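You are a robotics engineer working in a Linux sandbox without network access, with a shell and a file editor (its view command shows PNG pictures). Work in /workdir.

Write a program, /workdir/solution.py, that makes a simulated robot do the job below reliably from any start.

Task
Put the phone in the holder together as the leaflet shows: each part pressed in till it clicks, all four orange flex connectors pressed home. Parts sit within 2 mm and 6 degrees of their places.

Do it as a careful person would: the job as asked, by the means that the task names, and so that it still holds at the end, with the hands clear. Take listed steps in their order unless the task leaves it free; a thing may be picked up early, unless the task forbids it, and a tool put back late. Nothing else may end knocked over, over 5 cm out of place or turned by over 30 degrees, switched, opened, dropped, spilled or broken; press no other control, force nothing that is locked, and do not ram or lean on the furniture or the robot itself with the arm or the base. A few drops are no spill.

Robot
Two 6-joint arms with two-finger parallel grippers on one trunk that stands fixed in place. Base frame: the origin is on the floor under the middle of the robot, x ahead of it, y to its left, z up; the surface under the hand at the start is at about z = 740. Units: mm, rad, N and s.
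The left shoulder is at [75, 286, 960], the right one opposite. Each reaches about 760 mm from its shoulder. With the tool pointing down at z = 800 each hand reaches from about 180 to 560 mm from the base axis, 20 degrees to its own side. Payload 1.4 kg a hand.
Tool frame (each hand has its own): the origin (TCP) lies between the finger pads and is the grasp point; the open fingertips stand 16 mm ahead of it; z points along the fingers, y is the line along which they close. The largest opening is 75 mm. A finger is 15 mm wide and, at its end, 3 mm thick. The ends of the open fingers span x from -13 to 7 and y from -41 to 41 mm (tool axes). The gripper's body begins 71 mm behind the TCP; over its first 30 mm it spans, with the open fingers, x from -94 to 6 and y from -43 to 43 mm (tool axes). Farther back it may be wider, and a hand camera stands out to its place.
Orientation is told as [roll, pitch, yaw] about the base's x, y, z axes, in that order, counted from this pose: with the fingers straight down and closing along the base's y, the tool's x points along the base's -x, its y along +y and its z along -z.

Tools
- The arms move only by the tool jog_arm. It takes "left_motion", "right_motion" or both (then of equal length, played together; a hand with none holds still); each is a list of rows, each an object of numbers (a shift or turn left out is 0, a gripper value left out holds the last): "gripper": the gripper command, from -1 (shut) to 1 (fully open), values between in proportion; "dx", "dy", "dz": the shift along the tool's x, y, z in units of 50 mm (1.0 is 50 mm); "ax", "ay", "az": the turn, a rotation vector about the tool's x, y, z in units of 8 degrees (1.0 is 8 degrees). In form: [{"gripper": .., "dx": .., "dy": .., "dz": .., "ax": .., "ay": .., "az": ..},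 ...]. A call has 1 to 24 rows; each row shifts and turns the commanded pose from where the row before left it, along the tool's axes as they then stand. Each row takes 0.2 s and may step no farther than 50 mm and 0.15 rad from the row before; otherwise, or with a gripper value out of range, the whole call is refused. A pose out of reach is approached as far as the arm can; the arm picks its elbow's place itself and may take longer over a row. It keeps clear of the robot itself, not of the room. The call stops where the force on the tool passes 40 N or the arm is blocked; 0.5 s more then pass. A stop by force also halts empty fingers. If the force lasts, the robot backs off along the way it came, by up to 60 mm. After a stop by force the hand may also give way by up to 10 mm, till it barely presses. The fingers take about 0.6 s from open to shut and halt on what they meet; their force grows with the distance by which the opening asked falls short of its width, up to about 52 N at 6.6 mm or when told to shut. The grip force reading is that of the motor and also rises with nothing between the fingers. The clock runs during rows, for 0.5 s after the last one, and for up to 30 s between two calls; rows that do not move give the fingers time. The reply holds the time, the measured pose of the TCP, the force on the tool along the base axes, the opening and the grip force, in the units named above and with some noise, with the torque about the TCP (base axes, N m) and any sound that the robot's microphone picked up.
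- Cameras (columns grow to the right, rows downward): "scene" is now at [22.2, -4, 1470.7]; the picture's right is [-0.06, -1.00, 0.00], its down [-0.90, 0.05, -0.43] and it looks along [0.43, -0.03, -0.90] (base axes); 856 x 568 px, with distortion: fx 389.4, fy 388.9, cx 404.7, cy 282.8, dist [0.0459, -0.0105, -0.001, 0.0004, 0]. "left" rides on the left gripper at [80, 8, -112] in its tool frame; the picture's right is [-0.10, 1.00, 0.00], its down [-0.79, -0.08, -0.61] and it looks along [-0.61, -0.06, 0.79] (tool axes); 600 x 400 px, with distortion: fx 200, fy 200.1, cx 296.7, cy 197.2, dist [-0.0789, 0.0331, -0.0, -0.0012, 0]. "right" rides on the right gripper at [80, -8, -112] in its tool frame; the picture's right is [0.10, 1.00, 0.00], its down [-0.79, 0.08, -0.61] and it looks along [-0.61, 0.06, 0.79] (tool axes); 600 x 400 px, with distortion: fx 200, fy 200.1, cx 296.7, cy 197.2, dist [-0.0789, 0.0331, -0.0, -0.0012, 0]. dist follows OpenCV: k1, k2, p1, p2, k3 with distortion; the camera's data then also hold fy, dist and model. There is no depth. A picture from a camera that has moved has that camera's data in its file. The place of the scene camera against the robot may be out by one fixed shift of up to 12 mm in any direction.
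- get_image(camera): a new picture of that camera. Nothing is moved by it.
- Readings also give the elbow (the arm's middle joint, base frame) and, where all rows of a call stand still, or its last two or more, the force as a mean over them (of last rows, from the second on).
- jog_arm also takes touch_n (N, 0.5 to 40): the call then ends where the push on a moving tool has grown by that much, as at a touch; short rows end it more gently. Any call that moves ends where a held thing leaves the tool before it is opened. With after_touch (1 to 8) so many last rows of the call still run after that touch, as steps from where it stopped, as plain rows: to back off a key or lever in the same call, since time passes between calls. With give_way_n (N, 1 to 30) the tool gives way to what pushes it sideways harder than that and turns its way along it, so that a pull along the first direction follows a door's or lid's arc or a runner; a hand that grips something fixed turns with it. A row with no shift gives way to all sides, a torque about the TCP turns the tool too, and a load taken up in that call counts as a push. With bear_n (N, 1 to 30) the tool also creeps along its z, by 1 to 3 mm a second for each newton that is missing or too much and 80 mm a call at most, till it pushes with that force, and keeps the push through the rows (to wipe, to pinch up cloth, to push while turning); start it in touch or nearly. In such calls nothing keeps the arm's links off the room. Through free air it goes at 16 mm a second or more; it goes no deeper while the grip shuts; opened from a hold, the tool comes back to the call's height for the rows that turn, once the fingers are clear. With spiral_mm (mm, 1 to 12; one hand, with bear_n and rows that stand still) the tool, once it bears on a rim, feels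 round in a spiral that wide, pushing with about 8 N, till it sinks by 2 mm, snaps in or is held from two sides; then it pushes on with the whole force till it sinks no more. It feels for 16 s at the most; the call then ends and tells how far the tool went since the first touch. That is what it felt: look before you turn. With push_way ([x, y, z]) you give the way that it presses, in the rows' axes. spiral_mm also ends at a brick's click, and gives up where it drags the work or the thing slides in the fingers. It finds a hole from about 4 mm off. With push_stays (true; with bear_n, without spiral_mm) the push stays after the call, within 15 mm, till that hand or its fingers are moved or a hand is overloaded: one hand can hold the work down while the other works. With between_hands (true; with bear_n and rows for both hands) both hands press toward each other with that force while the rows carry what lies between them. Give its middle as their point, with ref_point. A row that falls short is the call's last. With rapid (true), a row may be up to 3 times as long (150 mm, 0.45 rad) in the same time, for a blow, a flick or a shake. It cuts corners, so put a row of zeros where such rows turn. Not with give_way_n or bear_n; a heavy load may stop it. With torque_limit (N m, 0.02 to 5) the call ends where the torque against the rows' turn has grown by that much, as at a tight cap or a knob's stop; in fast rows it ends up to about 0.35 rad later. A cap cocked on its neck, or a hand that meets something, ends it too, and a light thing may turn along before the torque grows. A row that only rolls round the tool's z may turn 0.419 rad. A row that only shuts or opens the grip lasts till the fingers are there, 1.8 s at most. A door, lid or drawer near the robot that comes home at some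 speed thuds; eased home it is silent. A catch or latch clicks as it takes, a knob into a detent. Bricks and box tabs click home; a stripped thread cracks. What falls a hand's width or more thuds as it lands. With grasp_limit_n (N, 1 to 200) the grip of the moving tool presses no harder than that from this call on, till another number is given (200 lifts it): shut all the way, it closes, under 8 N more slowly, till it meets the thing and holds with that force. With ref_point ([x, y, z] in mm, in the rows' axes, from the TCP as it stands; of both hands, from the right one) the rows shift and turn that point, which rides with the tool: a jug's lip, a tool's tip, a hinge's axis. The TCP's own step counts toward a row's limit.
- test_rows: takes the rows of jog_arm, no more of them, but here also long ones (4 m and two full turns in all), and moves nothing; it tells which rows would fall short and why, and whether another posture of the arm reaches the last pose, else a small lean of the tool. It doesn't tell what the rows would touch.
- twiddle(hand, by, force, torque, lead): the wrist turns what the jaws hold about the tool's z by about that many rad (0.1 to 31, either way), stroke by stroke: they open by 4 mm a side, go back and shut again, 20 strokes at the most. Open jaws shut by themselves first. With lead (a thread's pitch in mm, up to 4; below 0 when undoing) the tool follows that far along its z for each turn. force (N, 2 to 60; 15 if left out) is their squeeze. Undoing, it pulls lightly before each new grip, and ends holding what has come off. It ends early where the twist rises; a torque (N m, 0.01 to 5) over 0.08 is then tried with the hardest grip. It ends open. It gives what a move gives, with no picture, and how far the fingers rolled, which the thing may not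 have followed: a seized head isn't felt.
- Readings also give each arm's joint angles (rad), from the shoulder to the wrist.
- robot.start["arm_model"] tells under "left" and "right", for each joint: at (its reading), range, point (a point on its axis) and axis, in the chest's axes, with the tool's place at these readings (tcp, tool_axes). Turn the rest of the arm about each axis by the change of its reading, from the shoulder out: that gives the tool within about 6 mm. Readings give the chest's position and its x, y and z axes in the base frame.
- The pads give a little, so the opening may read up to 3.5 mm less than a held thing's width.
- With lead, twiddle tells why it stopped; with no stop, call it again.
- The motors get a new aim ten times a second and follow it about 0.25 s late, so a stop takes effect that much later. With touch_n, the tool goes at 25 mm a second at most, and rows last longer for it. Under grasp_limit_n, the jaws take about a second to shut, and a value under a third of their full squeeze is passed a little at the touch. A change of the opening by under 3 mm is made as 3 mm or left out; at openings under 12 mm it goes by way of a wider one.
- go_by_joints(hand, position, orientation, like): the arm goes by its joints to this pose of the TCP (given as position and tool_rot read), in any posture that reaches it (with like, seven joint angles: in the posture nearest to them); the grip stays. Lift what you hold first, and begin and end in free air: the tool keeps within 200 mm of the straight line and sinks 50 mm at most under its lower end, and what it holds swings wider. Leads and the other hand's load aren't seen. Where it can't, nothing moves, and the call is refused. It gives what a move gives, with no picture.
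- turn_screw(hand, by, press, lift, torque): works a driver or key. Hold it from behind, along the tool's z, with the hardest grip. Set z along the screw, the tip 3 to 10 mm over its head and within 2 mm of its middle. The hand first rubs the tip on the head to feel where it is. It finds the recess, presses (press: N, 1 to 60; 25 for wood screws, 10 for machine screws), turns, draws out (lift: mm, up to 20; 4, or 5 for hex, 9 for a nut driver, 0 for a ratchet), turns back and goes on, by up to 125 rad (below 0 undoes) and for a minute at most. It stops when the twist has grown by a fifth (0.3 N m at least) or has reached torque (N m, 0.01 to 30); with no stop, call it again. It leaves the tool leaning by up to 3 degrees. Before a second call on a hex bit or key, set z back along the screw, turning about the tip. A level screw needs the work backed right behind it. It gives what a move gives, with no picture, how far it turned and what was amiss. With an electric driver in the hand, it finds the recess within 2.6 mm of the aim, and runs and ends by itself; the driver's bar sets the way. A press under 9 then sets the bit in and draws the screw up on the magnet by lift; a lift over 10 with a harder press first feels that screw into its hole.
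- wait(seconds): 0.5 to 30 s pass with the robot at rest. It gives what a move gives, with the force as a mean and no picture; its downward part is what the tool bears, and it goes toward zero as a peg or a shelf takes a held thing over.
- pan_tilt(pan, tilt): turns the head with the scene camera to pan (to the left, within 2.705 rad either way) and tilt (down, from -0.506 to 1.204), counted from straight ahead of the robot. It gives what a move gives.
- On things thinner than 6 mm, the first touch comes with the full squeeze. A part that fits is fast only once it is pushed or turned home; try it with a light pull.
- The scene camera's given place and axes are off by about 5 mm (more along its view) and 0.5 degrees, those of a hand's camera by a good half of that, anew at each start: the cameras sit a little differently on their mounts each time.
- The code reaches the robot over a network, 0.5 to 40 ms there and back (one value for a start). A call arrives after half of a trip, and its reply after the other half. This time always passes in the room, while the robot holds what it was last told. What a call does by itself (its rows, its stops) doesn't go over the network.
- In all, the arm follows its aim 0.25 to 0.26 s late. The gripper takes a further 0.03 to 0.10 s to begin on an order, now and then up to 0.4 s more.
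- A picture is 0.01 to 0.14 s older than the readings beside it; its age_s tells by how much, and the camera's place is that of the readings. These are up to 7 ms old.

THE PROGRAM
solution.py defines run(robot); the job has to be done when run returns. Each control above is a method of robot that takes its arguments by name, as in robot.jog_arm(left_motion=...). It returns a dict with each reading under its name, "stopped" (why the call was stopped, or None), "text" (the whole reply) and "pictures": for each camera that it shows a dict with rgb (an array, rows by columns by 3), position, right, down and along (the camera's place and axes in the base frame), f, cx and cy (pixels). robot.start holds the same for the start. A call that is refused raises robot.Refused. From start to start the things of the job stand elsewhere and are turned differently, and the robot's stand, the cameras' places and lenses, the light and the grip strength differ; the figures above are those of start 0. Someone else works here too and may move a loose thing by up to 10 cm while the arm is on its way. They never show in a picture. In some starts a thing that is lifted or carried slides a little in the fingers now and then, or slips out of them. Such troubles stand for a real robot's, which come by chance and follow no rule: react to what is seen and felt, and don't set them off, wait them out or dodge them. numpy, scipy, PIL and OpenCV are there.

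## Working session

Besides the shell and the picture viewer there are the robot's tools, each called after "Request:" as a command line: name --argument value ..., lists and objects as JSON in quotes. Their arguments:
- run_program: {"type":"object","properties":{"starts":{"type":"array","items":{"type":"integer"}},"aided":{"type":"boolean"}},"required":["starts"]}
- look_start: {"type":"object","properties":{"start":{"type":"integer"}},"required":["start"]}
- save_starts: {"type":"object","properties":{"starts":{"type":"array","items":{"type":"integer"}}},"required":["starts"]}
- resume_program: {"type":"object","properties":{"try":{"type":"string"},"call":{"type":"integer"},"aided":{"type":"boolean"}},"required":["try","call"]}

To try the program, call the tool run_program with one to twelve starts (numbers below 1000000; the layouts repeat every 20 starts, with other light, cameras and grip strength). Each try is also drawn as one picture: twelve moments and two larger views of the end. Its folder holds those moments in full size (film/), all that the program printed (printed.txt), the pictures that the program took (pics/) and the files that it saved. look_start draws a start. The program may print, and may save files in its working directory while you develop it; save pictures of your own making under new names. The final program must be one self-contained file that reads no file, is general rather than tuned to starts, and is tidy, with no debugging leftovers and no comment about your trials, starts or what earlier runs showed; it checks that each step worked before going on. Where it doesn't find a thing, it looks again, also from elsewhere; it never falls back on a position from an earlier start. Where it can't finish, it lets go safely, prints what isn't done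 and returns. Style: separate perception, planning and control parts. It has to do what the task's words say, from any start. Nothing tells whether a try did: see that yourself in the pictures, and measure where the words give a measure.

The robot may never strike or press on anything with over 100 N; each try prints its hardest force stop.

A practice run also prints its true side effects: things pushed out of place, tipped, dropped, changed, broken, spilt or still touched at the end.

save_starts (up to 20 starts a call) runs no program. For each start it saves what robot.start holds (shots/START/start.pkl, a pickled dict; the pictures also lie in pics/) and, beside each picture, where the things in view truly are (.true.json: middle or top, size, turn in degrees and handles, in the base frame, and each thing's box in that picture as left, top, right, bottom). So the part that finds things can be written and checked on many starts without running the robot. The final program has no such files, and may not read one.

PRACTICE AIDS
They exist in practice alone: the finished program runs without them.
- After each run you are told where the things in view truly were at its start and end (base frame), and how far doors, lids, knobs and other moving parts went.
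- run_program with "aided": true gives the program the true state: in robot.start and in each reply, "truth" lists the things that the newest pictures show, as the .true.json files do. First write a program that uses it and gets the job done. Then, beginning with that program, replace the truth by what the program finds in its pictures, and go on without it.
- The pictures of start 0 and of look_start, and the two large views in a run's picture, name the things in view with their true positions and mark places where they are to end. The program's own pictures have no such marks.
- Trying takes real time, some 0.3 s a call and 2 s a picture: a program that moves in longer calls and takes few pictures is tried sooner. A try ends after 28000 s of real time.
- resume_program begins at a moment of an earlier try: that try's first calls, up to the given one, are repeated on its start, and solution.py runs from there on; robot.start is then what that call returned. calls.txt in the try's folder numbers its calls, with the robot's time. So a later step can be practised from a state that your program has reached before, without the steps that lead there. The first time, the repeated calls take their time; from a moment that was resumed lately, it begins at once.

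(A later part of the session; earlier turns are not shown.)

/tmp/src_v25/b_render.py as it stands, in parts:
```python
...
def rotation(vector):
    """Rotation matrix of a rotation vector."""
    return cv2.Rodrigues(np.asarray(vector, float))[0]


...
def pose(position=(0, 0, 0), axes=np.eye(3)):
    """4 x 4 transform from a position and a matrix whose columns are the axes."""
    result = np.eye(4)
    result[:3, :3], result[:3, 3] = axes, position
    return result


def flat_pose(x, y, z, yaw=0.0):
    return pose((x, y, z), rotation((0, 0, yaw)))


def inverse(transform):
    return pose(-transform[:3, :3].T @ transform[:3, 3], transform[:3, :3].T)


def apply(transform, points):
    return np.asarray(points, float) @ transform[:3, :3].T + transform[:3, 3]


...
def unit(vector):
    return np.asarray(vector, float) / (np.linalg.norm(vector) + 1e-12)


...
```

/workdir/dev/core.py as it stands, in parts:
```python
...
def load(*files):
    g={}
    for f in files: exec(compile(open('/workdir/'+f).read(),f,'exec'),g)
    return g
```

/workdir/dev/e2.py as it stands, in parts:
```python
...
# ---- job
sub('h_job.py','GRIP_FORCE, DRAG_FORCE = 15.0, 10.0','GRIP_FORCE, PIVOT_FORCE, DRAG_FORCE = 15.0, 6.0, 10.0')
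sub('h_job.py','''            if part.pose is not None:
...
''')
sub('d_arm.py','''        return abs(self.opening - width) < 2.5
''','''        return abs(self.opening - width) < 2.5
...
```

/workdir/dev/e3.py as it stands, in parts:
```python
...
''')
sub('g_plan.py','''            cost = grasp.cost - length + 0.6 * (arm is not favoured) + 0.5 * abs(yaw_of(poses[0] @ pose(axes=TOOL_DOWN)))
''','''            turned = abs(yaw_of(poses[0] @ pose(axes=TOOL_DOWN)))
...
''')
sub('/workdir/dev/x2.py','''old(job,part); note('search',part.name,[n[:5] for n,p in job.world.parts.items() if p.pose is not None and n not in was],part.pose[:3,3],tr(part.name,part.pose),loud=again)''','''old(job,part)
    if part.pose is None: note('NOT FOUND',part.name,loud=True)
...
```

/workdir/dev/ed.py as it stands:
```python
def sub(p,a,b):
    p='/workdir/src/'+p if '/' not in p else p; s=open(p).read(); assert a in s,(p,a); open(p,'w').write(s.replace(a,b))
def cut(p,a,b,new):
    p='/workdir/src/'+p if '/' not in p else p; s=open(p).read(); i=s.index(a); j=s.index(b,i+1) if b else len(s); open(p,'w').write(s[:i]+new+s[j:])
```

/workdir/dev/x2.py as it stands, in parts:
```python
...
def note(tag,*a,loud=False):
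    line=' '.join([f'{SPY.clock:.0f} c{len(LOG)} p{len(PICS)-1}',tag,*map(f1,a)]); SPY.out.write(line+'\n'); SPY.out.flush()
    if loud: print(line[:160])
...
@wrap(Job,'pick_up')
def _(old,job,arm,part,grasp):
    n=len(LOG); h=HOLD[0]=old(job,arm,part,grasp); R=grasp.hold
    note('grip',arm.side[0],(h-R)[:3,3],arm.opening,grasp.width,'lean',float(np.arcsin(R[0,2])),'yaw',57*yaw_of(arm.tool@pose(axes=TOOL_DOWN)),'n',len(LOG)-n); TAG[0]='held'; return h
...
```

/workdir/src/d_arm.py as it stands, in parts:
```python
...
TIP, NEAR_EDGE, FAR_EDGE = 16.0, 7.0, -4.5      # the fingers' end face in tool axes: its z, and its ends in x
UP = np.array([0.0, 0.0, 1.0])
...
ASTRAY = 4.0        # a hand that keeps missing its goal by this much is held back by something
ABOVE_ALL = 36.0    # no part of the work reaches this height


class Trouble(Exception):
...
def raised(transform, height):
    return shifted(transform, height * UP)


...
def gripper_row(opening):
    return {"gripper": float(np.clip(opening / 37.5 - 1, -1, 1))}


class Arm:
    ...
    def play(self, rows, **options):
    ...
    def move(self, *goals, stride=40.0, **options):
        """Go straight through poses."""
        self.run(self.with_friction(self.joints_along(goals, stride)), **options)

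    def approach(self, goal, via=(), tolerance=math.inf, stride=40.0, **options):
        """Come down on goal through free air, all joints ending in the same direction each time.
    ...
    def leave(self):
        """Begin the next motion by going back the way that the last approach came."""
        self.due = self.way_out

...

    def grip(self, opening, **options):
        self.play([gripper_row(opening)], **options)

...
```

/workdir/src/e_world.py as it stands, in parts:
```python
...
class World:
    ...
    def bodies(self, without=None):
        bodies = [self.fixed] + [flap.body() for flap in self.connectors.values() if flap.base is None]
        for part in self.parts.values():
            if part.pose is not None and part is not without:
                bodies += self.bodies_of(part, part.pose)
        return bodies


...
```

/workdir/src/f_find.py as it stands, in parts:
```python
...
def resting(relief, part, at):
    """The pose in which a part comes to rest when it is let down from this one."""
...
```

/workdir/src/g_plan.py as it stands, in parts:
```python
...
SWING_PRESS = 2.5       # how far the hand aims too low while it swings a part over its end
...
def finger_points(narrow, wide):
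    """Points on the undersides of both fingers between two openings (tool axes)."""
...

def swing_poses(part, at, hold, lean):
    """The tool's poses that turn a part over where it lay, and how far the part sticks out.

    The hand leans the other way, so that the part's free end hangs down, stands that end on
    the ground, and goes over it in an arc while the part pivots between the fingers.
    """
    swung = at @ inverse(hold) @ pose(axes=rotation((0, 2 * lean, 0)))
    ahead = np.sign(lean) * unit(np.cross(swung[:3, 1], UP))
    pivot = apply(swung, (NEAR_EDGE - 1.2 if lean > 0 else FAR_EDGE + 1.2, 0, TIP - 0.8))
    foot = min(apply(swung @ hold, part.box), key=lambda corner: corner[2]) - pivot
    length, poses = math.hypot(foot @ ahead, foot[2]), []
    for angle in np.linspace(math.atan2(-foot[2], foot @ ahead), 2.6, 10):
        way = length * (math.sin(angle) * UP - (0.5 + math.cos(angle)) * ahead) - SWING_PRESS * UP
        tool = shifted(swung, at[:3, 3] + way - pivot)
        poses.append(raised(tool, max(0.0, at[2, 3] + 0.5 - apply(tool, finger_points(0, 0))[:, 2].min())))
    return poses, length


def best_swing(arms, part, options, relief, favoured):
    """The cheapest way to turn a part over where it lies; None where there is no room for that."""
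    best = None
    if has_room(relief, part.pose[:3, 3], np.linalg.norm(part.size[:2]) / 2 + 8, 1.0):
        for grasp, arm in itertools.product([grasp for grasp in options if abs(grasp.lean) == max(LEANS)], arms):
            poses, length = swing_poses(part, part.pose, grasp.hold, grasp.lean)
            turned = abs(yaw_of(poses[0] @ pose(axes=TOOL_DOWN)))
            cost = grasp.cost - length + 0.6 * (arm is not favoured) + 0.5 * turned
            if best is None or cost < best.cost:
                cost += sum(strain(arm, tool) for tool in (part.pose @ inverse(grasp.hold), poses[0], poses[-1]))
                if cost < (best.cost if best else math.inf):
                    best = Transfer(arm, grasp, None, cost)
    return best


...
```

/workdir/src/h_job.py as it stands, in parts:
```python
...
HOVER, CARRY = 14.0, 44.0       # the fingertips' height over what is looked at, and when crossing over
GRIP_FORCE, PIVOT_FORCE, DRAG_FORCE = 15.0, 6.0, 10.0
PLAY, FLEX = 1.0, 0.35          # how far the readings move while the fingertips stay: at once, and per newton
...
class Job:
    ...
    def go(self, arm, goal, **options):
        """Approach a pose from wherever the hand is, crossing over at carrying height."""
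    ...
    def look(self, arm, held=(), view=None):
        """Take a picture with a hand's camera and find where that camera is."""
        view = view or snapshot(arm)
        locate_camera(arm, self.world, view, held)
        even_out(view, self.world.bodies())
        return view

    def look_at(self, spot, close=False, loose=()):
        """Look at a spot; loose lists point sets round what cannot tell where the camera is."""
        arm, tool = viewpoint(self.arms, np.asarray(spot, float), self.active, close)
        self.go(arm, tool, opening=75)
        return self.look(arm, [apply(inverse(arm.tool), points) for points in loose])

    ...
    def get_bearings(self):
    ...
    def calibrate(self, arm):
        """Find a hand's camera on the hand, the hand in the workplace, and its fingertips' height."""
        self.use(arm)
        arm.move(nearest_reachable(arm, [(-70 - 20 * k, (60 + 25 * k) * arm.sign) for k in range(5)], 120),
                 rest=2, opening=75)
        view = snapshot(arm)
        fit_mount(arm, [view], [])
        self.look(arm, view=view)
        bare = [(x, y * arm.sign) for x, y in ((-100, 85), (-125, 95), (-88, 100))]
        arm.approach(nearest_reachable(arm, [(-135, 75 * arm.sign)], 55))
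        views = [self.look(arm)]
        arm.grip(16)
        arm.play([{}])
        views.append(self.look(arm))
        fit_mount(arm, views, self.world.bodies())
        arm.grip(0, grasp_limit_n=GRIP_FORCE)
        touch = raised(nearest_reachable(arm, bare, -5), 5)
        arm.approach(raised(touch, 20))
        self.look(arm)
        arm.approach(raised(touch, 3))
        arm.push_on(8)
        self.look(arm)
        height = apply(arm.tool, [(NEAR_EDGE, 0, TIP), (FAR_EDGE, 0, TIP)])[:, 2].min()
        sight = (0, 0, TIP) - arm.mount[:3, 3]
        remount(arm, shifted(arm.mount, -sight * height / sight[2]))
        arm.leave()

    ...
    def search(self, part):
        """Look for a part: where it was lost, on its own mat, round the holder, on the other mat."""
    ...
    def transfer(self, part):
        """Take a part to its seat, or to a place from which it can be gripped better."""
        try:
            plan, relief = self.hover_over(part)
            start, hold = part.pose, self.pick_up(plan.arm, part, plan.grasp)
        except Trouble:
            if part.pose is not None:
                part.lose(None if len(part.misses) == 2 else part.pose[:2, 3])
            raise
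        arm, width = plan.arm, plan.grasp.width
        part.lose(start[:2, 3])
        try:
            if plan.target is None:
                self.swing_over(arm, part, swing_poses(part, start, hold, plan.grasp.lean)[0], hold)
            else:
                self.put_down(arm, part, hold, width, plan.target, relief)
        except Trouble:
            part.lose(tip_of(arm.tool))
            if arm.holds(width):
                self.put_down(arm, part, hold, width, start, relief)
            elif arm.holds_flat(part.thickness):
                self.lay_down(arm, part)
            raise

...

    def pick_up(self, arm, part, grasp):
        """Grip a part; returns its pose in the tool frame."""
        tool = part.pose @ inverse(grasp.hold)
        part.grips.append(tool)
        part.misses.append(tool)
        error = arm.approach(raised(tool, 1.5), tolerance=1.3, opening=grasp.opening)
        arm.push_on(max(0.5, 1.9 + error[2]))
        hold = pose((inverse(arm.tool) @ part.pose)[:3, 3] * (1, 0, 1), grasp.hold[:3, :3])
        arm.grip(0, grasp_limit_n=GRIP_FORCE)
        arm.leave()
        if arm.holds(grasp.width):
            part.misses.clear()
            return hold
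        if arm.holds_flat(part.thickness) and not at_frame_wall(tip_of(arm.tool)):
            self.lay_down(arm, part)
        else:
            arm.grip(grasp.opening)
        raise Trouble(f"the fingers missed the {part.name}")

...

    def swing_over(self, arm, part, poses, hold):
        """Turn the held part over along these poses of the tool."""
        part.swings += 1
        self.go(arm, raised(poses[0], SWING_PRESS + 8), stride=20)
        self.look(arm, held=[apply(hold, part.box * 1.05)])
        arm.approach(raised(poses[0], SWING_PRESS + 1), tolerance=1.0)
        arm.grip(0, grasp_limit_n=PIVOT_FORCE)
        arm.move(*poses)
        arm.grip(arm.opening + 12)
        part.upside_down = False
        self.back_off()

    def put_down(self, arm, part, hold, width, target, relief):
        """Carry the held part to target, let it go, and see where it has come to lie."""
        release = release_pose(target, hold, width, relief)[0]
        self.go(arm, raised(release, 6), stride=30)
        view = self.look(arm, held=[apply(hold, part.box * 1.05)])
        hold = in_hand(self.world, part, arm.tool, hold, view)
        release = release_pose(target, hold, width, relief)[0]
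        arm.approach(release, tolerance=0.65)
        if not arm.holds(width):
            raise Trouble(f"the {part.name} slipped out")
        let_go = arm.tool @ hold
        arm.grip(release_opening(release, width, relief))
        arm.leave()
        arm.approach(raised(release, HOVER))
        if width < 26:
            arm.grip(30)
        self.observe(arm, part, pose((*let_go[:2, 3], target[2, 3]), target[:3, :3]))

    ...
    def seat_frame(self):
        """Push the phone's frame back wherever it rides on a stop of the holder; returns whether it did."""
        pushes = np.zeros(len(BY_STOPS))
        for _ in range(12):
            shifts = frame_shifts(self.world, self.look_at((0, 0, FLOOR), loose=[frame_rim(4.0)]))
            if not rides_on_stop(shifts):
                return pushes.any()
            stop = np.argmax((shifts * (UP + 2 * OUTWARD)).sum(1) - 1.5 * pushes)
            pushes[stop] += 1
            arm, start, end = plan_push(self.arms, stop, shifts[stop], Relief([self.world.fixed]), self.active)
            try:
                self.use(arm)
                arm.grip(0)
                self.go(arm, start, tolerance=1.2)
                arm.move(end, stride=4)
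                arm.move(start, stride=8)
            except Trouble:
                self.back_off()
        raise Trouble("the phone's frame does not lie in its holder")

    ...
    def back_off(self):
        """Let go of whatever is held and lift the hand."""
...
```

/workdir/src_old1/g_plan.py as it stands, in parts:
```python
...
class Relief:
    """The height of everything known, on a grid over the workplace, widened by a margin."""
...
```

```bash
cd /workdir && cut -c1-150 runs/044_start520/notes.txt | sed -n 3,120p
```

```text
54 c40 p12 search tin shield ['light', 'selfi', 'earpi', 'logic', 'tin s', 'coppe', 'wide-', 'main ', 'camer'] [-85 254.1 3] False T[0 -0.1 0] y0 t0/0
54 c40 p12 PARAM 3 2.5
77 c42 p13 TRUE tin shield [-85 254 4] -88.0 0
85 c45 p14 hover tin shie [-85.1 253.6 3] [-0.1 -0.4 0 0] 0.92 T[0.1 0.4 0] y-0 t0/0
90 c48 p14 grip l [0.4 0 0.1] 9.7 10.0 lean -0.6 yaw -87.3 n 3
90 c48 p14 SWING tin shield left [-85.3 259.6 9.5] [-84.8 244.5 6] -87.5 [0 0.6 -0.8]
98 c52 p15 held [1.7 0.8 -0.5 -0.5 1.2 1] T[-0.1 0.5 0.5] y-1 t68/68
107 c58 p15   sw 24 [298.4 255.9 785.9] [-1.8 1.8 1.8] 9.7 ([290.0, 262.0, 763.0], 68)
107 c58 p15   sw 2 [299.1 255.1 782.9] [0.1 0.4 2.6] 9.7 ([291.0, 261.0, 760.0], 68)
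107 c58 p15   sw 8 [299.4 255.9 781.5] [0.6 0.8 3.5] 9.7 ([291.0, 262.0, 758.0], 68)
107 c58 p15   sw 6 [297.9 256.7 775.5] [-2 3.1 2.6] 9.7 ([290.0, 263.0, 752.0], 69)
107 c58 p15   sw 1 [298 256.6 775.5] [-1.6 2 2.2] 9.7 ([290.0, 263.0, 752.0], 69)
107 c58 p15   sw 11 [298.2 242.9 771.2] [-1.4 3.4 2.8] 9.9 ([290.0, 255.0, 750.0], 123)
107 c58 p15   sw 1 [296.9 242.7 769.9] [-0.2 1.8 1.2] 21.8 ([290.0, 250.0, 744.0], 180)
107 c58 p15   sw 1 [296.9 242.5 769.9] [0.3 0.6 0.8] 25.8 ([290.0, 250.0, 744.0], 180)
107 c58 p15   sw 5 [298.2 243.3 806] [1.2 -1.8 -3] 25.8 ([290.0, 250.0, 744.0], 180)
107 c58 p15 PARAM 3 5
114 c61 p16 TRUE tin shield [-86 250 4] 91.0 180
122 c64 p17 hover tin shie [-86.1 249.6 3] [-0.1 -0.4 0 0.9] 0.91 T[0.1 0.4 0] y-1 t180/0
131 c68 p17 TROUBLE the fingers missed the tin shield
134 c70 p17 PARAM 1.5 4
141 c73 p18 TRUE tin shield [-86 250 4] 91.0 180
148 c76 p19 hover tin shie [-86.1 249.8 3] [-0.1 -0.2 0 0.3] 0.92 T[0.1 0.2 0] y-0 t180/0
157 c79 p19 grip l [0.5 0 0.4] 11.6 10.0 lean -0.6 yaw -88.0 n 3
157 c79 p19 SWING tin shield left [-86.3 255.5 8.1] [-85.9 240.6 6] -88.2 [0 0.6 -0.8]
165 c83 p20 held [0.3 0.6 -0.5 0.1 0.3 0.3] T[0.7 -8.6 -13.8] y-1 t180/69
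174 c89 p20   sw 24 [293.5 252.3 780.7] [-1.4 2.3 3.7] 0.0 ([290.0, 250.0, 744.0], 180)
174 c89 p20   sw 2 [293.9 253 777.3] [-0.2 0.3 2.2] 0.0 ([290.0, 250.0, 744.0], 180)
174 c89 p20   sw 8 [297.5 252.7 781.7] [-0.1 0.2 3] 0.0 ([290.0, 250.0, 744.0], 180)
174 c89 p20   sw 6 [296.9 251.4 776.1] [0.7 2 3.1] 0.0 ([290.0, 250.0, 744.0], 180)
174 c89 p20   sw 1 [296.9 251.4 776] [0.3 0.7 3.2] 0.0 ([290.0, 250.0, 744.0], 180)
174 c89 p20   sw 11 [296.4 238.9 769.8] [-2 3 2.3] 0.0 ([290.0, 249.0, 744.0], 180)
174 c89 p20   sw 1 [296.3 238.5 769.6] [-1.9 4.2 3] 12.1 ([290.0, 249.0, 744.0], 180)
174 c89 p20   sw 1 [296 238.9 769.8] [2.9 -3.5 -0.2] 16.2 ([290.0, 249.0, 744.0], 180)
174 c89 p20   sw 5 [297.6 239.7 805] [2.5 -3.2 -3] 16.0 ([290.0, 249.0, 744.0], 180)
174 c89 p20 PARAM 6 5
181 c92 p21 TRUE tin shield [-86 249 4] 91.0 180
189 c95 p22 hover tin shie [-86.2 248.5 3] [-0.2 -0.5 0 0.4] 0.93 T[0.2 0.5 0] y-0 t180/0
195 c99 p22 grip l [1.3 0 -0.5] 9.2 10.0 lean -0.6 yaw -87.9 n 4
195 c99 p22 SWING tin shield left [-86.3 253.5 6] [-86 239.8 6] -88.1 [0 0.6 -0.8]
203 c103 p23 held [0.2 0.3 -0.1 0 0.2 0.2] T[0.3 -0.3 0.2] y4 t111/69
213 c109 p23   sw 24 [292.1 251 775.4] [0 0.4 2.8] 9.5 ([284.0, 256.0, 753.0], 112)
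213 c109 p23   sw 2 [292.6 251.3 773.3] [0.1 0.2 1.6] 9.5 ([285.0, 257.0, 751.0], 112)
213 c109 p23   sw 8 [296.7 250.3 780] [0.7 0.3 3] 9.5 ([289.0, 256.0, 758.0], 111)
213 c109 p23   sw 6 [296.6 250.3 774.1] [-0.9 1.6 2.6] 9.5 ([289.0, 257.0, 752.0], 111)
213 c109 p23   sw 1 [296.6 250.3 774.1] [0 1.9 2.1] 9.5 ([289.0, 257.0, 752.0], 111)
213 c109 p23   sw 11 [296.3 240.6 772.1] [-2.2 4.2 3.7] 9.5 ([288.0, 247.0, 750.0], 121)
213 c109 p23   sw 1 [294.9 238.2 769.5] [-0.4 1.8 3.1] 21.4 ([288.0, 252.0, 744.0], 180)
213 c109 p23   sw 1 [294.8 238.1 769.6] [0.7 0.9 2.2] 25.7 ([288.0, 252.0, 744.0], 180)
213 c109 p23   sw 5 [296.8 239.3 804.4] [-0.1 -1.1 -2.7] 25.5 ([288.0, 252.0, 744.0], 180)
220 c112 p24 TRUE tin shield [-88 252 4] 92.0 180
220 c112 p24 PARAM 3 2.5
223 c114 p25 TRUE main camera [-49 268 5] -74.0 0
230 c117 p26 hover main cam [-49.3 267.9 3] [-0.3 -0.1 0 -1.2] 0.67 T[0.3 0.1 -0.2] y1 t0/0
235 c120 p26 grip l [0.1 0 -0.1] 11.6 12.0 lean -0.6 yaw -74.8 n 3
235 c120 p26 SWING main camera left [-50 270.4 7.7] [-47.2 259.8 6] -74.9 [-0.1 0.5 -0.8]
244 c124 p27 held [0.5 0.2 -0.4 -0.2 0.1 0.3] T[0.3 -1.6 2.3] y1 t55/68
254 c131 p27   sw 24 [328.9 266.4 772] [-0.4 0.8 4.5] 11.6 ([319.0, 272.0, 749.0], 64)
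254 c131 p27   sw 2 [328.4 267.5 770.9] [-0.3 -1 4.3] 11.6 ([319.0, 273.0, 749.0], 56)
254 c131 p27   sw 8 [336.3 263.8 775.7] [0.1 -0.5 1.7] 11.6 ([327.0, 269.0, 754.0], 55)
254 c131 p27   sw 6 [334 266.8 773.1] [1.2 0.4 1.4] 11.6 ([324.0, 273.0, 751.0], 56)
254 c131 p27   sw 8 [334 266.1 774.3] [-0.5 1.7 3.1] 11.6 ([325.0, 272.0, 752.0], 56)
254 c131 p27   sw 1 [334 266.1 774.2] [0.3 1.7 2.3] 11.6 ([325.0, 272.0, 752.0], 56)
254 c131 p27   sw 11 [334.8 258 771.2] [-3.6 4 2.6] 11.6 ([325.0, 264.0, 749.0], 57)
254 c131 p27   sw 1 [336.2 256.5 770] [4.6 -3.3 1.3] 23.5 ([324.0, 269.0, 745.0], 0)
254 c131 p27   sw 1 [336.7 256.6 770.2] [3.5 -0.7 1.2] 27.4 ([324.0, 269.0, 745.0], 0)
254 c131 p27   sw 5 [337.5 257.6 805.7] [0.5 -0.9 -3.1] 27.4 ([324.0, 269.0, 745.0], 0)
254 c131 p27 PARAM 3 5
261 c134 p28 TRUE main camera [-52 269 5] -76.0 0
265 c136 p29 hover main cam [-51.8 268.8 3] [0.2 -0.2 0 1.1] 0.88 T[-0.2 0.2 -0.2] y-1 t0/0
270 c139 p29 grip l [-1.1 0 0.3] 11.6 12.0 lean 0.0 yaw 15.3 n 3
277 c142 p30 held [0.3 -0.1 -0.2 -0.4 0.3 -0.4] T[0.5 -0.1 2.1] y0 t1/1
287 c149 p31 put main cam [0 0 0] [-0.6 -0.1 -0] 0.87 T[-0.1 -0.2 -0.4] y0 t0/0 1
287 c149 p31 PARAM 1.5 4
290 c151 p32 TRUE main camera [-81 60 2] -90.0 0
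299 c155 p33 hover main cam [-81.6 60.2 0] [-0.6 0.2 -3 -1] 0.77 T[0.6 -0.2 -0.1] y1 t0/0
303 c157 p33 TROUBLE the left hand has come down on something
306 c159 p33 PARAM 6 5
314 c163 p34 TRUE main camera [-81 60 2] -90.0 0
324 c167 p35 hover main cam [-81.6 60.2 0] [-0.6 0.2 -3 0.6] 0.78 T[0.6 -0.2 -0.1] y-1 t0/0
330 c170 p35 TROUBLE the left hand has come down on something
334 c173 p35 >> left hand out of reach, approached as far as the arm can: row 1 (row 1: joint 4 at its end (1 is at the shoulder); short by 5.0 mm and
336 c176 p35 >> left hand out of reach, approached as far as the arm can: row 1 (row 1: joint 4 at its end (1 is at the shoulder); short by 29.0 mm an
336 c177 p35 FINAL unseen ['light', 'selfi', 'earpi', 'logic', 'tin s', 'coppe', 'wide-', 'main ', 'port ', 'brass', 'vibra', 'earph', 'louds', 'pouch
```

```bash
cd /workdir && python - <<'EOF'
import pickle,numpy as np
LOG,PICS=pickle.load(open('runs/044_start520/log.pkl','rb'))
for i in list(range(44,49))+list(range(63,70))+list(range(76,80))+list(range(119,124)):
    c,k,o=LOG[i]
    if c=='get_image': print(i,'img'); continue
    rows=k.get('left_motion',[])
    print(i,o['clock'],len(rows),[round(r['gripper'],2) for r in rows if 'gripper' in r],k.get('grasp_limit_n'),o['left_position'],o['left_gripper_width'],o['left_gripper_force'])
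EOF
cat dev/ed.py; cat src/a_place.py
```

```text
44 img
45 87.2 6 [-0.49] None [288.2, 262.6, 757.0] 18.0 0.1
46 88.0 1 [] None [288.5, 262.3, 756.3] 18.0 0.1
47 89.7 1 [-1.0] 3 [289.0, 262.1, 756.2] 9.7 2.3
48 95.1 24 [] None [298.4, 255.9, 785.9] 9.7 2.7
63 img
64 123.9 6 [-0.49] None [287.1, 259.4, 758.3] 20.1 0.0
65 124.9 2 [] None [286.6, 259.1, 756.2] 20.1 0.2
66 130.4 1 [-1.0] 3 [286.7, 258.9, 756.3] 12.8 1.8
67 131.3 1 [-0.49] None [284.5, 258.9, 756.1] 18.5 0.1
68 132.1 1 [-0.4] None [282.9, 258.8, 756.6] 22.3 0.0
69 133.9 6 [] None [284.4, 259.0, 792.2] 22.4 0.0
76 150.6 6 [-0.49] None [287.5, 259.1, 757.7] 18.0 0.0
77 151.3 1 [] None [287.2, 259.0, 756.4] 18.0 0.2
78 156.9 1 [-1.0] 1.5 [287.6, 258.8, 756.3] 11.6 1.1
79 162.3 24 [] None [293.5, 252.3, 780.7] 0.0 4.9
119 235.1 1 [-1.0] 3 [322.6, 274.9, 755.7] 11.6 5.7
120 240.4 24 [] None [328.9, 266.4, 772.0] 11.6 5.8
121 241.4 2 [] None [328.4, 267.5, 770.9] 11.6 6.0
122 243.5 8 [] None [336.3, 263.8, 775.7] 11.6 5.6
123 img
def sub(p,a,b):
    p='/workdir/src/'+p if '/' not in p else p; s=open(p).read(); assert a in s,(p,a); open(p,'w').write(s.replace(a,b))
def cut(p,a,b,new):
    p='/workdir/src/'+p if '/' not in p else p; s=open(p).read(); i=s.index(a); j=s.index(b,i+1) if b else len(s); open(p,'w').write(s[:i]+new+s[j:])

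# The holder with the phone's frame in it, and the two mats.
PLATE, FRAME_TOP, FRAME_HALF = 13.6, 19.7, np.array([36.75, 81.85])
BY_STOPS = np.array([(x, y, FLOOR + 0.6) for x, y in corners(36.75, 28) + corners(22, 81.85)])
OUTWARD = np.trunc(BY_STOPS / (*FRAME_HALF, math.inf))      # the frame's wall beside the stops; the way it faces
HOLDER = [
    block("plate", 0, 0, 111, 203.2, MAT, PLATE),
    *(block("yellow", x, y, 7.4, 13.2, PLATE, 18.2) for x, y in corners(41.05, 58)),
    *(block("yellow", 0, y, 27.5, 7.3, PLATE, 18.2) for y in (86, -86)),
    block("navy", 0, 0, *2 * FRAME_HALF, PLATE, FRAME_TOP, 9.45, 1.3),
    block("dark", 0, 0, 71.2, 161.4, FLOOR, FLOOR, 8.5),
    *((colour, *extent, FLOOR, FLOOR) for colour, *extent in (
        ("floor", -30.1, 30.1, -50.8, 71), ("pale", -12.1, 11.9, 46.4, 66.2), ("grey", -27.3, -15.5, 55.4, 67.2),
        ("dark", 17.4, 27.1, -43.2, 24.9), ("dark", -27.2, -19.6, -43.2, 24.9),
        ("lilac", 15.4, 25.1, -14.2, -8.2), ("lilac", 15.4, 25.1, -40.3, -34.4), ("lilac", -27.3, -17.6, -14.2, -8.2),
        ("orange", [(12.3, 30.1), (-3.3, 30.1), (-3.3, -20.1), (4.7, -20.1), (12.3, -8)]),
        ("orange", [(4.7, -14.8), (-3.3, -14.8), (-4.8, -22.1), (-4.8, -47.4), (4.7, -47.4)]),
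        ("orange", -13.1, -7.4, 12.2, 30.1), ("white", 0.9, 11.2, 3.7, 14))),
    *(block("steel", x, 11.4, 0.7, 117, FLOOR, 18.7) for x in (30.35, -30.35)),
    block("steel", 0, 70.9, 59.5, 0.4, FLOOR, 18.7), block("steel", 0, 31.05, 59.5, 2.5, FLOOR, 19.3),
    block("steel", 0, -49.15, 59.5, 2.6, FLOOR, 18.7), block("steel", 33.3, 5.3, 0.6, 112, FLOOR, 17.3),
    *(block("steel", *extent, FLOOR, 18.2, radius, 0.47) for *extent, radius in (
        (20, 75.75, 14.9, 8.7, 0), (0, 75.75, 8.4, 8.7, 0), (-19.05, 75.75, 11, 8.7, 0),
        (27.35, -58.3, 12, 12.4, 6), (21.5, -72.2, 8.6, 14, 0), (-24.55, -64.4, 17.1, 25.4, 0))),
    *(block("black", x, -66.5, 1.1, 28.1, FLOOR, 17.3) for x in (14, -14))]
MATS = [block("mat", -20.2, y, 249.1, 199, 0, MAT) for y in (224.9, -224.9)]
GRID = ([block("line", 50 * k - 10.3, 0, 0.8, 900, 0, 0) for k in range(-4, 4)]
        + [block("line", -40, 50 * k - 10.3, 400, 0.8, 0, 0) for k in range(-8, 10)])
WORKPLACE = (-190, 115, -385, 385)

# The mats have a post for each part, 0.7 times its size: x, y and turn in degrees.
POSTS = {
    "light sensor": (-115, 275, 5), "selfie camera": (-115, 155, 8), "earpiece": (-115, 215, -6),
    "logic board": (45, 170, -4), "tin shield": (-62, 225, -7), "copper shield": (-62, 160, 6),
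    "wide-angle camera": (-12, 225, -5), "main camera": (-62, 290, 9.5), "camera cover": (52, 280, 3),
    "port board": (-112, -163, 5), "brass shield": (-112, -230, -7), "vibration motor": (-112, -287, 0),
    "earphone jack": (-55, -240, 8), "loudspeaker": (-55, -167, -6), "pouch battery": (42, -183, 3),
    "speaker cover": (42, -287, -4)}

TABLE = 740.0                                   # the table's height in the robot's base frame
LEVER = np.array([1, 1, 1, 150, 150, 150])      # weighs a twist's turn against its shift
```

```bash
cd /workdir && python - <<'EOF'
import pickle,numpy as np
for run in ('043_start520','043_start521','043_start524','044_start520'):
    LOG,PICS=pickle.load(open(f'runs/{run}/log.pkl','rb'))
    for i,(c,k,o) in enumerate(LOG):
        if k.get('grasp_limit_n') in (6,3):
            s='left' if 'left_motion' in k else 'right'
            L=[LOG[j][2] for j in (i-1,i,i+1) if LOG[j][0]!='get_image']
            print(run,i,k['grasp_limit_n'],[(x['clock'],x[s+'_gripper_width'],x[s+'_gripper_force']) for x in L])
EOF
```

```text
043_start520 57 6.0 [(105.6, 9.0, 22.5), (106.3, 9.0, 23.5), (109.1, 9.0, 22.8)]
043_start520 91 6.0 [(167.3, 11.1, 19.9), (168.1, 11.1, 19.4), (170.8, 11.1, 19.6)]
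043_start520 135 6.0 [(278.9, 14.3, 12.7), (280.2, 14.6, 6.9), (282.9, 14.5, 6.5)]
043_start521 58 6.0 [(113.1, 9.0, 30.8), (113.8, 9.0, 30.8), (116.5, 9.0, 30.6)]
043_start521 109 6.0 [(206.1, 10.9, 14.1), (207.3, 11.3, 7.3), (210.0, 11.3, 6.8)]
043_start524 127 6.0 [(244.3, 11.2, 13.3), (245.6, 11.5, 6.8), (248.3, 11.5, 6.7)]
043_start524 170 6.0 [(357.2, 14.4, 12.3), (358.5, 14.7, 6.4), (361.3, 14.7, 6.0)]
044_start520 47 3 [(88.0, 18.0, 0.1), (89.7, 9.7, 2.3), (95.1, 9.7, 2.7)]
044_start520 53 3 [(100.1, 9.7, 2.8), (100.9, 9.7, 2.9), (103.6, 9.9, 2.4)]
044_start520 66 3 [(124.9, 20.1, 0.2), (130.4, 12.8, 1.8), (131.3, 18.5, 0.1)]
044_start520 98 6 [(193.6, 18.9, 0.1), (195.0, 9.2, 17.0), (200.3, 9.5, 6.5)]
044_start520 104 6 [(205.4, 9.5, 6.9), (206.1, 9.5, 6.9), (208.9, 9.5, 7.2)]
044_start520 119 3 [(233.2, 20.1, 0.0), (235.1, 11.6, 5.7), (240.4, 11.6, 5.8)]
044_start520 126 3 [(247.7, 11.6, 6.2), (248.4, 11.6, 5.5), (251.2, 11.6, 5.8)]
044_start520 138 3 [(268.1, 20.1, 0.0), (270.0, 11.6, 5.8), (274.6, 11.6, 5.7)]
```

```bash
cd /workdir && python - <<'EOF'
import sys; sys.path.insert(0,'dev')
from ed import *
cut('g_plan.py','def swing_poses','def best_swing','''def swing_poses(part, at, hold, lean):
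    """The tool's poses that turn a part over where it lay, and how far the part sticks out.

    The hand leans the other way, so that the part's free end hangs down, stands that end on
    the ground, and rights itself as it goes over it in an arc, the part pivoting in the fingers.
    """
    pivot = pose((NEAR_EDGE - 1.2 if lean > 0 else FAR_EDGE + 1.2, 0, TIP - 0.8))
    swung = at @ inverse(hold) @ pivot @ pose(axes=rotation((0, 2.15 * lean, 0)))
    ahead = np.sign(lean) * unit(np.cross(swung[:3, 1], UP))
    foot = min(apply(swung @ inverse(pivot) @ hold, part.box), key=lambda corner: corner[2]) - swung[:3, 3]
    length, steep, poses = math.hypot(foot @ ahead, foot[2]), math.atan2(-foot[2], foot @ ahead), []
    for share in np.linspace(0, 1, 10):
        angle = steep + share * (2.6 - steep)
        way = length * (math.sin(angle) * UP - (0.5 + math.cos(angle)) * ahead) - SWING_PRESS * UP
        axes = swung[:3, :3] @ rotation((0, -0.8 * lean * share ** 2, 0))
        tool = pose(at[:3, 3] + way, axes) @ inverse(pivot)
        poses.append(raised(tool, max(0.0, at[2, 3] - 0.5 - apply(tool, finger_points(0, 0))[:, 2].min())))
    return poses, length


''')
cut('h_job.py','    def swing_over','    def put_down','''    def swing_over(self, arm, part, poses, hold):
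        """Turn the lightly held part over along these poses of the tool."""
        part.swings += 1
        self.go(arm, raised(poses[0], HOVER + 4), stride=20)
        self.look(arm, held=[apply(hold, part.box * 1.05)])
        arm.approach(raised(poses[0], SWING_PRESS + 1.5), tolerance=1.0)
        arm.move(*poses[1:])
        arm.grip(arm.opening + 12)
        part.upside_down = False
        self.back_off()

''')
sub('h_job.py','GRIP_FORCE, PIVOT_FORCE, DRAG_FORCE = 15.0, 6.0, 10.0','PIVOT_FORCE, DRAG_FORCE = 3.5, 10.0     # a grip that lets a part pivot; a push that drags it along')
sub('h_job.py','arm.grip(0, grasp_limit_n=GRIP_FORCE)\n        touch','arm.grip(0)\n        touch')
sub('h_job.py','''        arm.grip(0, grasp_limit_n=GRIP_FORCE)
        arm.leave()''','''        arm.grip(0, force)
        arm.leave()''')
sub('h_job.py','def pick_up(self, arm, part, grasp):','def pick_up(self, arm, part, grasp, force):')
sub('h_job.py','''            start, hold = part.pose, self.pick_up(plan.arm, part, plan.grasp)''','''            start, force = part.pose, PIVOT_FORCE if plan.target is None else GRIP_FORCE
            hold = self.pick_up(plan.arm, part, plan.grasp, force)''')
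sub('d_arm.py','''    def grip(self, opening, **options):
        self.play([gripper_row(opening)], **options)''','''    def grip(self, opening, force=GRIP_FORCE):
        self.play([gripper_row(opening)], grasp_limit_n=force)''')
sub('d_arm.py','''ABOVE_ALL = 36.0    # no part of the work reaches this height
''','''ABOVE_ALL = 36.0    # no part of the work reaches this height
GRIP_FORCE = 15.0
''')
sub('/workdir/dev/x2.py','''def _(old,job,arm,part,grasp):
    n=len(LOG); h=HOLD[0]=old(job,arm,part,grasp)''','''def _(old,job,arm,part,grasp,force):
    n=len(LOG); h=HOLD[0]=old(job,arm,part,grasp,force)''')
EOF
cat > dev/x6.py <<'EOF'
def set_true(job,part):
    job.look_at(part.pose[:3,3] if part.pose is not None else (*(part.last_seen if part.last_seen is not None else part.at),0))
    t=SPY.truth[part.name]; c=np.array(t['centre'],float)-(*SPY.origin,740)
    note('TRUE',part.name,c,t['yaw'],t['tilt'],loud=True); part.at=c[:2]
    part.pose=resting(Relief(job.world.bodies(part)),part,flat_pose(c[0],c[1],3.0,math.radians(t['yaw']+90))); part.views=[]; part.grips=[]; part.misses=[]
    return t['tilt']
def assemble(job):
    job.get_bearings()
    k=int(job.robot.start['left_position'][0]*10)%2
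    for name in [("tin shield","main camera","earphone jack"),("copper shield","brass shield","earpiece")][k]:
        part=job.world.parts[name]
        if part.pose is None: job.search(part)
        real=part.turned
        for _ in range(3):
            try:
                part.upside_down=True
                t=set_true(job,part)
                if 60<t<120: break
                part.turned=pose() if t<90 else real
                job.transfer(part)
            except Trouble: job.back_off()
        set_true(job,part); part.turned=real; part.upside_down=False
Job.assemble=assemble
EOF
./mk.sh dev/x2.py dev/x6.py; cat dev/t5.py; python - <<'EOF'
import pickle,glob
print(glob.glob('/workdir/shots/*')[:30])
EOF
```

```text
from lib import *
LOG,PICS=loadrun('041_start417'); P=PICS[30]; W=world_of(P)
p=W.parts['tin shield']; p.pose=flat_pose(-90,0,0,0.2); p.upside_down=True
rel=Relief(W.bodies(p)); opts=[g for g in grasps(p,p.pose,rel) if abs(g.lean)==0.6]
res=sorted([(swing_poses(p,p.pose,g.hold,g.lean)[1],i) for i,g in enumerate(opts)])[::-1]
print(len(opts),rnd([r[0] for r in res[:10]]))
for l,i in res[:4]:
    g=opts[i]; poses,l=swing_poses(p,p.pose,g.hold,g.lean); print(g.lean,rnd(l),rnd(tip_of(p.pose@inverse(g.hold))),rnd(poses[0][:3,2],2)); print(' ',[rnd(tip_of(t)) for t in poses[::2]]); print('  low',rnd(sorted(apply(poses[0]@g.hold,p.box).tolist(),key=lambda c:c[2])[:2]))
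print(has_room(rel,p.pose[:3,3],17,1.0))
['/workdir/shots/3', '/workdir/shots/8', '/workdir/shots/5', '/workdir/shots/17', '/workdir/shots/9', '/workdir/shots/2', '/workdir/shots/11', '/workdir/shots/13', '/workdir/shots/6', '/workdir/shots/14', '/workdir/shots/19', '/workdir/shots/7', '/workdir/shots/0', '/workdir/shots/10', '/workdir/shots/18', '/workdir/shots/15', '/workdir/shots/12', '/workdir/shots/16', '/workdir/shots/4', '/workdir/shots/1']
```

```bash
cd /workdir && python - <<'EOF'
import sys; sys.path.insert(0,'dev')
from ed import *
sub('g_plan.py','2.15 * lean, 0)','2 * lean - 0.1 * (lean < 0), 0)')
EOF
./mk.sh dev/x2.py dev/x6.py; cd dev && python t5.py
```

```text
35 [13.7, 13.7, 13.7, 13.7, 11.3, 11.3, 11.3, 11.3, 8.9, 8.9]
-0.6 13.7 [-89.5, -2.4, 2.5] [0.13, -0.63, -0.76]
  [[-88.6, -7.1, 8.3], [-89.3, -3.4, 8.5], [-90.1, 0.2, 7.8], [-90.7, 3.7, 6.3], [-91.3, 6.6, 4.3]]
  low [[-83.7, -5.7, -2.5], [-93.5, -7.7, -2.5]]
-0.6 13.7 [-90.5, 2.4, 2.5] [-0.13, 0.63, -0.76]
  [[-91.4, 7.1, 8.3], [-90.7, 3.4, 8.5], [-89.9, -0.2, 7.8], [-89.3, -3.7, 6.3], [-88.7, -6.6, 4.3]]
  low [[-96.3, 5.7, -2.5], [-86.5, 7.7, -2.5]]
0.6 13.7 [-90.1, 0.4, 3.7] [-0.11, 0.55, -0.83]
  [[-91.3, 6.3, 6.7], [-90.5, 2.4, 7.3], [-89.6, -1.8, 7.1], [-88.8, -5.7, 5.9], [-88.2, -9, 4.1]]
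  low [[-96.3, 5.7, -2.5], [-86.5, 7.7, -2.5]]
0.6 13.7 [-89.9, -0.4, 3.7] [0.11, -0.55, -0.83]
  [[-88.7, -6.3, 6.7], [-89.5, -2.4, 7.3], [-90.4, 1.8, 7.1], [-91.2, 5.7, 5.9], [-91.8, 9, 4.1]]
  low [[-83.7, -5.7, -2.5], [-93.5, -7.7, -2.5]]
True
```

Request:
run_program --starts '[520,521,524]' --aided true

```text
start 520: the program ran to its end; ended at 473 s after 227 calls; force stops 0; side effects: none; picture: runs/045_start520/film.png
truly, at the start (base frame, mm): earpiece middle [257.0, 204.0, 745.0], turned -101.0 degrees; light sensor middle [261.0, 275.0, 752.0], turned -85.0 degrees; logic board middle [421.0, 174.0, 751.0], turned -96.0 degrees; copper shield middle [356.0, 181.0, 744.0], turned -82.0 degrees; tin shield middle [291.0, 254.0, 744.0], turned -88.0 degrees; main camera middle [327.0, 268.0, 745.0], turned -74.0 degrees; port board middle [264.0, -165.0, 752.0], turned -79.0 degrees; brass shield middle [316.0, -283.0, 744.0], turned -73.0 degrees; vibration motor middle [264.0, -287.0, 752.0], turned -90.0 degrees; loudspeaker middle [355.0, -206.0, 745.0], turned -116.0 degrees; earphone jack middle [279.0, -236.0, 745.0], turned -69.0 degrees; pouch battery middle [418.0, -183.0, 752.0], turned -87.0 degrees; camera cover middle [423.0, 274.0, 750.0], turned -91.0 degrees; speaker cover middle [418.0, -287.0, 750.0], turned -94.0 degrees; phone frame middle [376.0, 0.0, 757.0], turned -90.0 degrees; phone leaflet middle [648.0, 2.0, 873.0], turned -94.0 degrees
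truly, at the end (base frame, mm): selfie camera middle [316.0, 164.0, 752.0], turned -90.0 degrees; earpiece middle [257.0, 204.0, 745.0], turned -101.0 degrees; light sensor middle [261.0, 275.0, 752.0], turned -85.0 degrees; logic board middle [421.0, 174.0, 751.0], turned -96.0 degrees; copper shield middle [356.0, 181.0, 744.0], turned -82.0 degrees; tin shield middle [287.0, 262.0, 744.0], turned -83.0 degrees; main camera middle [292.0, 60.0, 742.0], turned -93.0 degrees; wide-angle camera middle [364.0, 225.0, 752.0], turned -95.0 degrees; port board middle [264.0, -165.0, 752.0], turned -79.0 degrees; brass shield middle [316.0, -283.0, 744.0], turned -73.0 degrees; vibration motor middle [264.0, -287.0, 752.0], turned -90.0 degrees; loudspeaker middle [355.0, -206.0, 745.0], turned -116.0 degrees; earphone jack middle [256.0, 64.0, 743.0], turned 5.0 degrees; pouch battery middle [418.0, -183.0, 752.0], turned -87.0 degrees; camera cover middle [423.0, 274.0, 750.0], turned -91.0 degrees; speaker cover middle [418.0, -287.0, 750.0], turned -94.0 degrees
truly, parts that move: display connector turns from 0 (shut) to 125 (open) degrees: 120 at the start, 120 to 120 on the way, 120 at the end; fingerprint connector turns from 0 (shut) to 125 (open) degrees: 120 at the start, 120 to 120 on the way, 120 at the end; pouch battery connector turns from 0 (shut) to 125 (open) degrees: 95 at the start, 95 to 95 on the way, 95 at the end
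88 c43 p13 TRUE tin shield [-85 254 4] -88.0 0
105 c50 p14 TROUBLE the fingers missed the tin shield
115 c55 p15 TRUE tin shield [-85 254 4] -88.0 0
128 c61 p16 SWING tin shield left [-85.3 260 10.1] [-84.7 243 6.2] -87.2 [0 0.6 -0.8]
156 c75 p18 TRUE tin shield [-87 258 4] -87.0 0
171 c82 p19 SWING tin shield left [-87.1 263.8 9.6] [-86 247.4 6] -85.6 [0 0.6 -0.8]
198 c96 p21 TRUE tin shield [-89 262 4] -83.0 0
201 c98 p22 TRUE main camera [-49 268 5] -74.0 0
214 c105 p23 SWING main camera left [-50.5 268.1 7.5] [-39.5 271.3 4.7] 16.2 [-0.5 -0.2 -0.8]
232 c115 p25 TRUE main camera [-55 268 5] -73.0 0
258 c131 p29 TRUE main camera [-81 60 2] -90.0 0
276 c139 p30 SWING main camera left [-81.4 61.4 4.1] [-82.3 50.1 1.5] -94.1 [0 0.6 -0.8]
308 c155 p32 TRUE main camera [-84 60 2] -93.0 0
353 c165 p36 TRUE earphone jack [-97 -236 5] -69.0 0
390 c184 p40 TRUE earphone jack [-118 60 2] 0.0 0
407 c192 p41 SWING earphone jack left [-118.1 58.4 2] [-117.9 52.1 0] -87.6 [0 0.6 -0.8]
432 c205 p43 TRUE earphone jack [-118 63 2] 2.0 0
444 c211 p44 SWING earphone jack left [-118.4 61.7 2] [-117.8 54.5 0] -84.8 [0 0.6 -0.8]
469 c223 p46 TRUE earphone jack [-120 64 3] 5.0 90
473 c227 p46 FINAL unseen ['light', 'selfi', 'earpi', 'logic', 'tin s', 'coppe', 'wide-', 'main ', 'port ', 'brass', 'vibra', 'earph', 'louds', 'pouch', 'speak'
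done 0 0 clock 473 calls 227 pics 47 real 824 cpu 68

start 521: the program ran to its end; ended at 503 s after 241 calls; force stops 0; side effects: none; picture: runs/045_start521/film.png
truly, at the start (base frame, mm): earpiece middle [408.0, 322.0, 745.0], turned -94.0 degrees; logic board middle [571.0, 270.0, 751.0], turned -94.0 degrees; copper shield middle [449.0, 283.0, 744.0], turned -90.0 degrees; tin shield middle [488.0, 344.0, 744.0], turned -77.0 degrees; main camera middle [510.0, 294.0, 745.0], turned -62.0 degrees; wide-angle camera middle [514.0, 325.0, 752.0], turned -95.0 degrees; port board middle [414.0, -88.0, 745.0], turned -80.0 degrees; brass shield middle [489.0, -64.0, 744.0], turned -125.0 degrees; vibration motor middle [414.0, -187.0, 752.0], turned -90.0 degrees; loudspeaker middle [487.0, -104.0, 745.0], turned -77.0 degrees; earphone jack middle [415.0, -141.0, 745.0], turned -104.0 degrees; pouch battery middle [568.0, -83.0, 752.0], turned -87.0 degrees; camera cover middle [572.0, 379.0, 750.0], turned -89.0 degrees; speaker cover middle [568.0, -187.0, 750.0], turned -94.0 degrees; round cell middle [408.0, -430.0, 752.0], turned -90.0 degrees; round cell middle [408.0, -530.0, 752.0], turned 90.0 degrees
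truly, at the end (base frame, mm): selfie camera middle [411.0, 255.0, 752.0], turned -82.0 degrees; earpiece middle [408.0, 322.0, 745.0], turned -94.0 degrees; light sensor middle [411.0, 375.0, 752.0], turned -85.0 degrees; logic board middle [571.0, 270.0, 751.0], turned -94.0 degrees; copper shield middle [449.0, 283.0, 744.0], turned -90.0 degrees; tin shield middle [477.0, 374.0, 744.0], turned -77.0 degrees; main camera middle [445.0, 101.0, 742.0], turned -89.0 degrees; wide-angle camera middle [514.0, 325.0, 752.0], turned -95.0 degrees; port board middle [414.0, -88.0, 745.0], turned -80.0 degrees; brass shield middle [489.0, -64.0, 744.0], turned -125.0 degrees; vibration motor middle [414.0, -187.0, 752.0], turned -90.0 degrees; loudspeaker middle [487.0, -104.0, 745.0], turned -77.0 degrees; earphone jack middle [447.0, 40.0, 742.0], turned -90.0 degrees; pouch battery middle [568.0, -83.0, 752.0], turned -87.0 degrees; camera cover middle [572.0, 379.0, 750.0], turned -89.0 degrees; speaker cover middle [568.0, -187.0, 750.0], turned -94.0 degrees
truly, parts that move: display connector turns from 0 (shut) to 125 (open) degrees: 120 at the start, 120 to 120 on the way, 120 at the end; fingerprint connector turns from 0 (shut) to 125 (open) degrees: 120 at the start, 120 to 120 on the way, 120 at the end; port connector turns from 0 (shut) to 125 (open) degrees: 120 at the start, 120 to 120 on the way, 120 at the end; pouch battery connector turns from 0 (shut) to 125 (open) degrees: 95 at the start, 95 to 95 on the way, 95 at the end
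98 c44 p13 TRUE tin shield [-38 244 4] -77.0 0
111 c51 p14 SWING tin shield left [-39.7 249.9 9.9] [-36.1 233.4 6.1] -77.0 [-0.1 0.6 -0.8]
137 c64 p16 TRUE tin shield [-42 258 4] -76.0 0
149 c70 p17 SWING tin shield left [-43.9 262.6 10] [-40.2 246.8 6.1] -76.4 [-0.1 0.5 -0.8]
176 c84 p19 TRUE tin shield [-46 265 4] -78.0 0
190 c91 p20 SWING tin shield left [-46.9 270.6 9.8] [-43.4 254.6 6] -77.2 [-0.1 0.6 -0.8]
217 c105 p22 TRUE tin shield [-49 274 4] -77.0 0
223 c108 p23 TRUE main camera [-16 194 5] -62.0 0
255 c126 p27 TRUE main camera [-81 0 2] -89.0 0
285 c144 p31 TRUE main camera [-80 0 2] -90.0 0
309 c159 p35 TRUE main camera [-81 1 2] -89.0 0
369 c173 p39 TRUE earphone jack [-111 -241 5] -104.0 0
410 c193 p43 TRUE earphone jack [-117 -60 2] -90.0 0
458 c216 p47 TRUE earphone jack [-79 -59 2] -90.0 0
498 c237 p51 TRUE earphone jack [-79 -60 2] -90.0 0
503 c241 p51 FINAL unseen ['light', 'selfi', 'earpi', 'logic', 'tin s', 'coppe', 'wide-', 'main ', 'port ', 'brass', 'vibra', 'earph', 'louds', 'pouch', 'speak'
done 0 0 clock 503 calls 241 pics 52 real 882 cpu 103

start 524: the program ran to its end; ended at 429 s after 197 calls; force stops 0; side effects: none; picture: runs/045_start524/film.png
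truly, at the start (base frame, mm): earpiece middle [446.0, 214.0, 745.0], turned -120.0 degrees; logic board middle [515.0, 121.0, 751.0], turned -98.0 degrees; copper shield middle [403.0, 110.0, 749.0], turned -82.0 degrees; tin shield middle [438.0, 141.0, 744.0], turned -84.0 degrees; main camera middle [502.0, 171.0, 745.0], turned -65.0 degrees; port board middle [364.0, -223.0, 752.0], turned -80.0 degrees; brass shield middle [368.0, -306.0, 744.0], turned -129.0 degrees; vibration motor middle [364.0, -337.0, 752.0], turned -90.0 degrees; loudspeaker middle [407.0, -234.0, 745.0], turned -80.0 degrees; pouch battery middle [518.0, -233.0, 752.0], turned -87.0 degrees; camera cover middle [528.0, 230.0, 750.0], turned -87.0 degrees; speaker cover middle [518.0, -337.0, 750.0], turned -94.0 degrees; phone frame middle [476.0, -50.0, 757.0], turned -90.0 degrees; display connector middle [480.0, -22.0, 765.0], turned to 120.0 degrees (shut 0.0, open 125.0); round cell middle [358.0, -580.0, 752.0], turned -90.0 degrees; round cell middle [407.0, -580.0, 752.0], turned 90.0 degrees
truly, at the end (base frame, mm): 
truly, parts that move: display connector turns from 0 (shut) to 125 (open) degrees: 120 at the start, 120 to 120 on the way, 120 at the end; fingerprint connector turns from 0 (shut) to 125 (open) degrees: 120 at the start, 120 to 120 on the way, 120 at the end
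94 c42 p13 TRUE tin shield [-38 191 4] -84.0 0
109 c49 p14 SWING tin shield left [-38.9 196.5 9.9] [-37.6 180.5 6.1] -84.7 [0 0.6 -0.8]
139 c64 p16 TRUE tin shield [-41 201 4] -85.0 0
153 c71 p17 LAY DOWN tin shield 1.0
162 c74 p17 TROUBLE the fingers missed the tin shield
171 c79 p18 TRUE tin shield [-41 201 4] -85.0 0
179 c82 p19 GONE tin shield T?
179 c82 p19 TROUBLE the tin shield is no longer where it was
190 c88 p20 TRUE tin shield [-41 201 4] -85.0 0
197 c91 p21 TRUE main camera [26 221 5] -65.0 0
230 c110 p25 TRUE main camera [26 221 5] -65.0 0
237 c113 p26 GONE main camera T?
237 c113 p26 TROUBLE the main camera is no longer where it was
244 c117 p27 TRUE main camera [26 221 5] -65.0 0
248 c119 p28 TRUSTED main camera T?
248 c119 p28 TROUBLE no way was found to grip the main camera and bring it to its seat
256 c123 p29 TRUE main camera [26 221 5] -65.0 0
306 c134 p33 TRUE earphone jack [-56 -271 5] -67.0 0
319 c140 p34 SWING earphone jack right [-57.8 -268.3 7.1] [-54 -279.5 4.5] -71.1 [-0.2 0.5 -0.8]
343 c152 p36 TRUE earphone jack [-56 -271 5] -67.0 0
359 c160 p38 SWING earphone jack right [-63.6 -261.2 7.1] [-60.1 -272.6 4.5] -72.3 [-0.2 0.5 -0.8]
384 c172 p40 TRUE earphone jack [-56 -271 5] -67.0 0
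393 c176 p41 GONE earphone jack T?
425 c193 p45 TRUE earphone jack [-56 -271 5] -67.0 0
429 c197 p45 FINAL unseen ['light', 'selfi', 'earpi', 'logic', 'tin s', 'coppe', 'wide-', 'main ', 'port ', 'brass', 'vibra', 'earph', 'louds', 'pouch', 'speak'
done 0 0 clock 429 calls 197 pics 46 real 748 cpu 91
```

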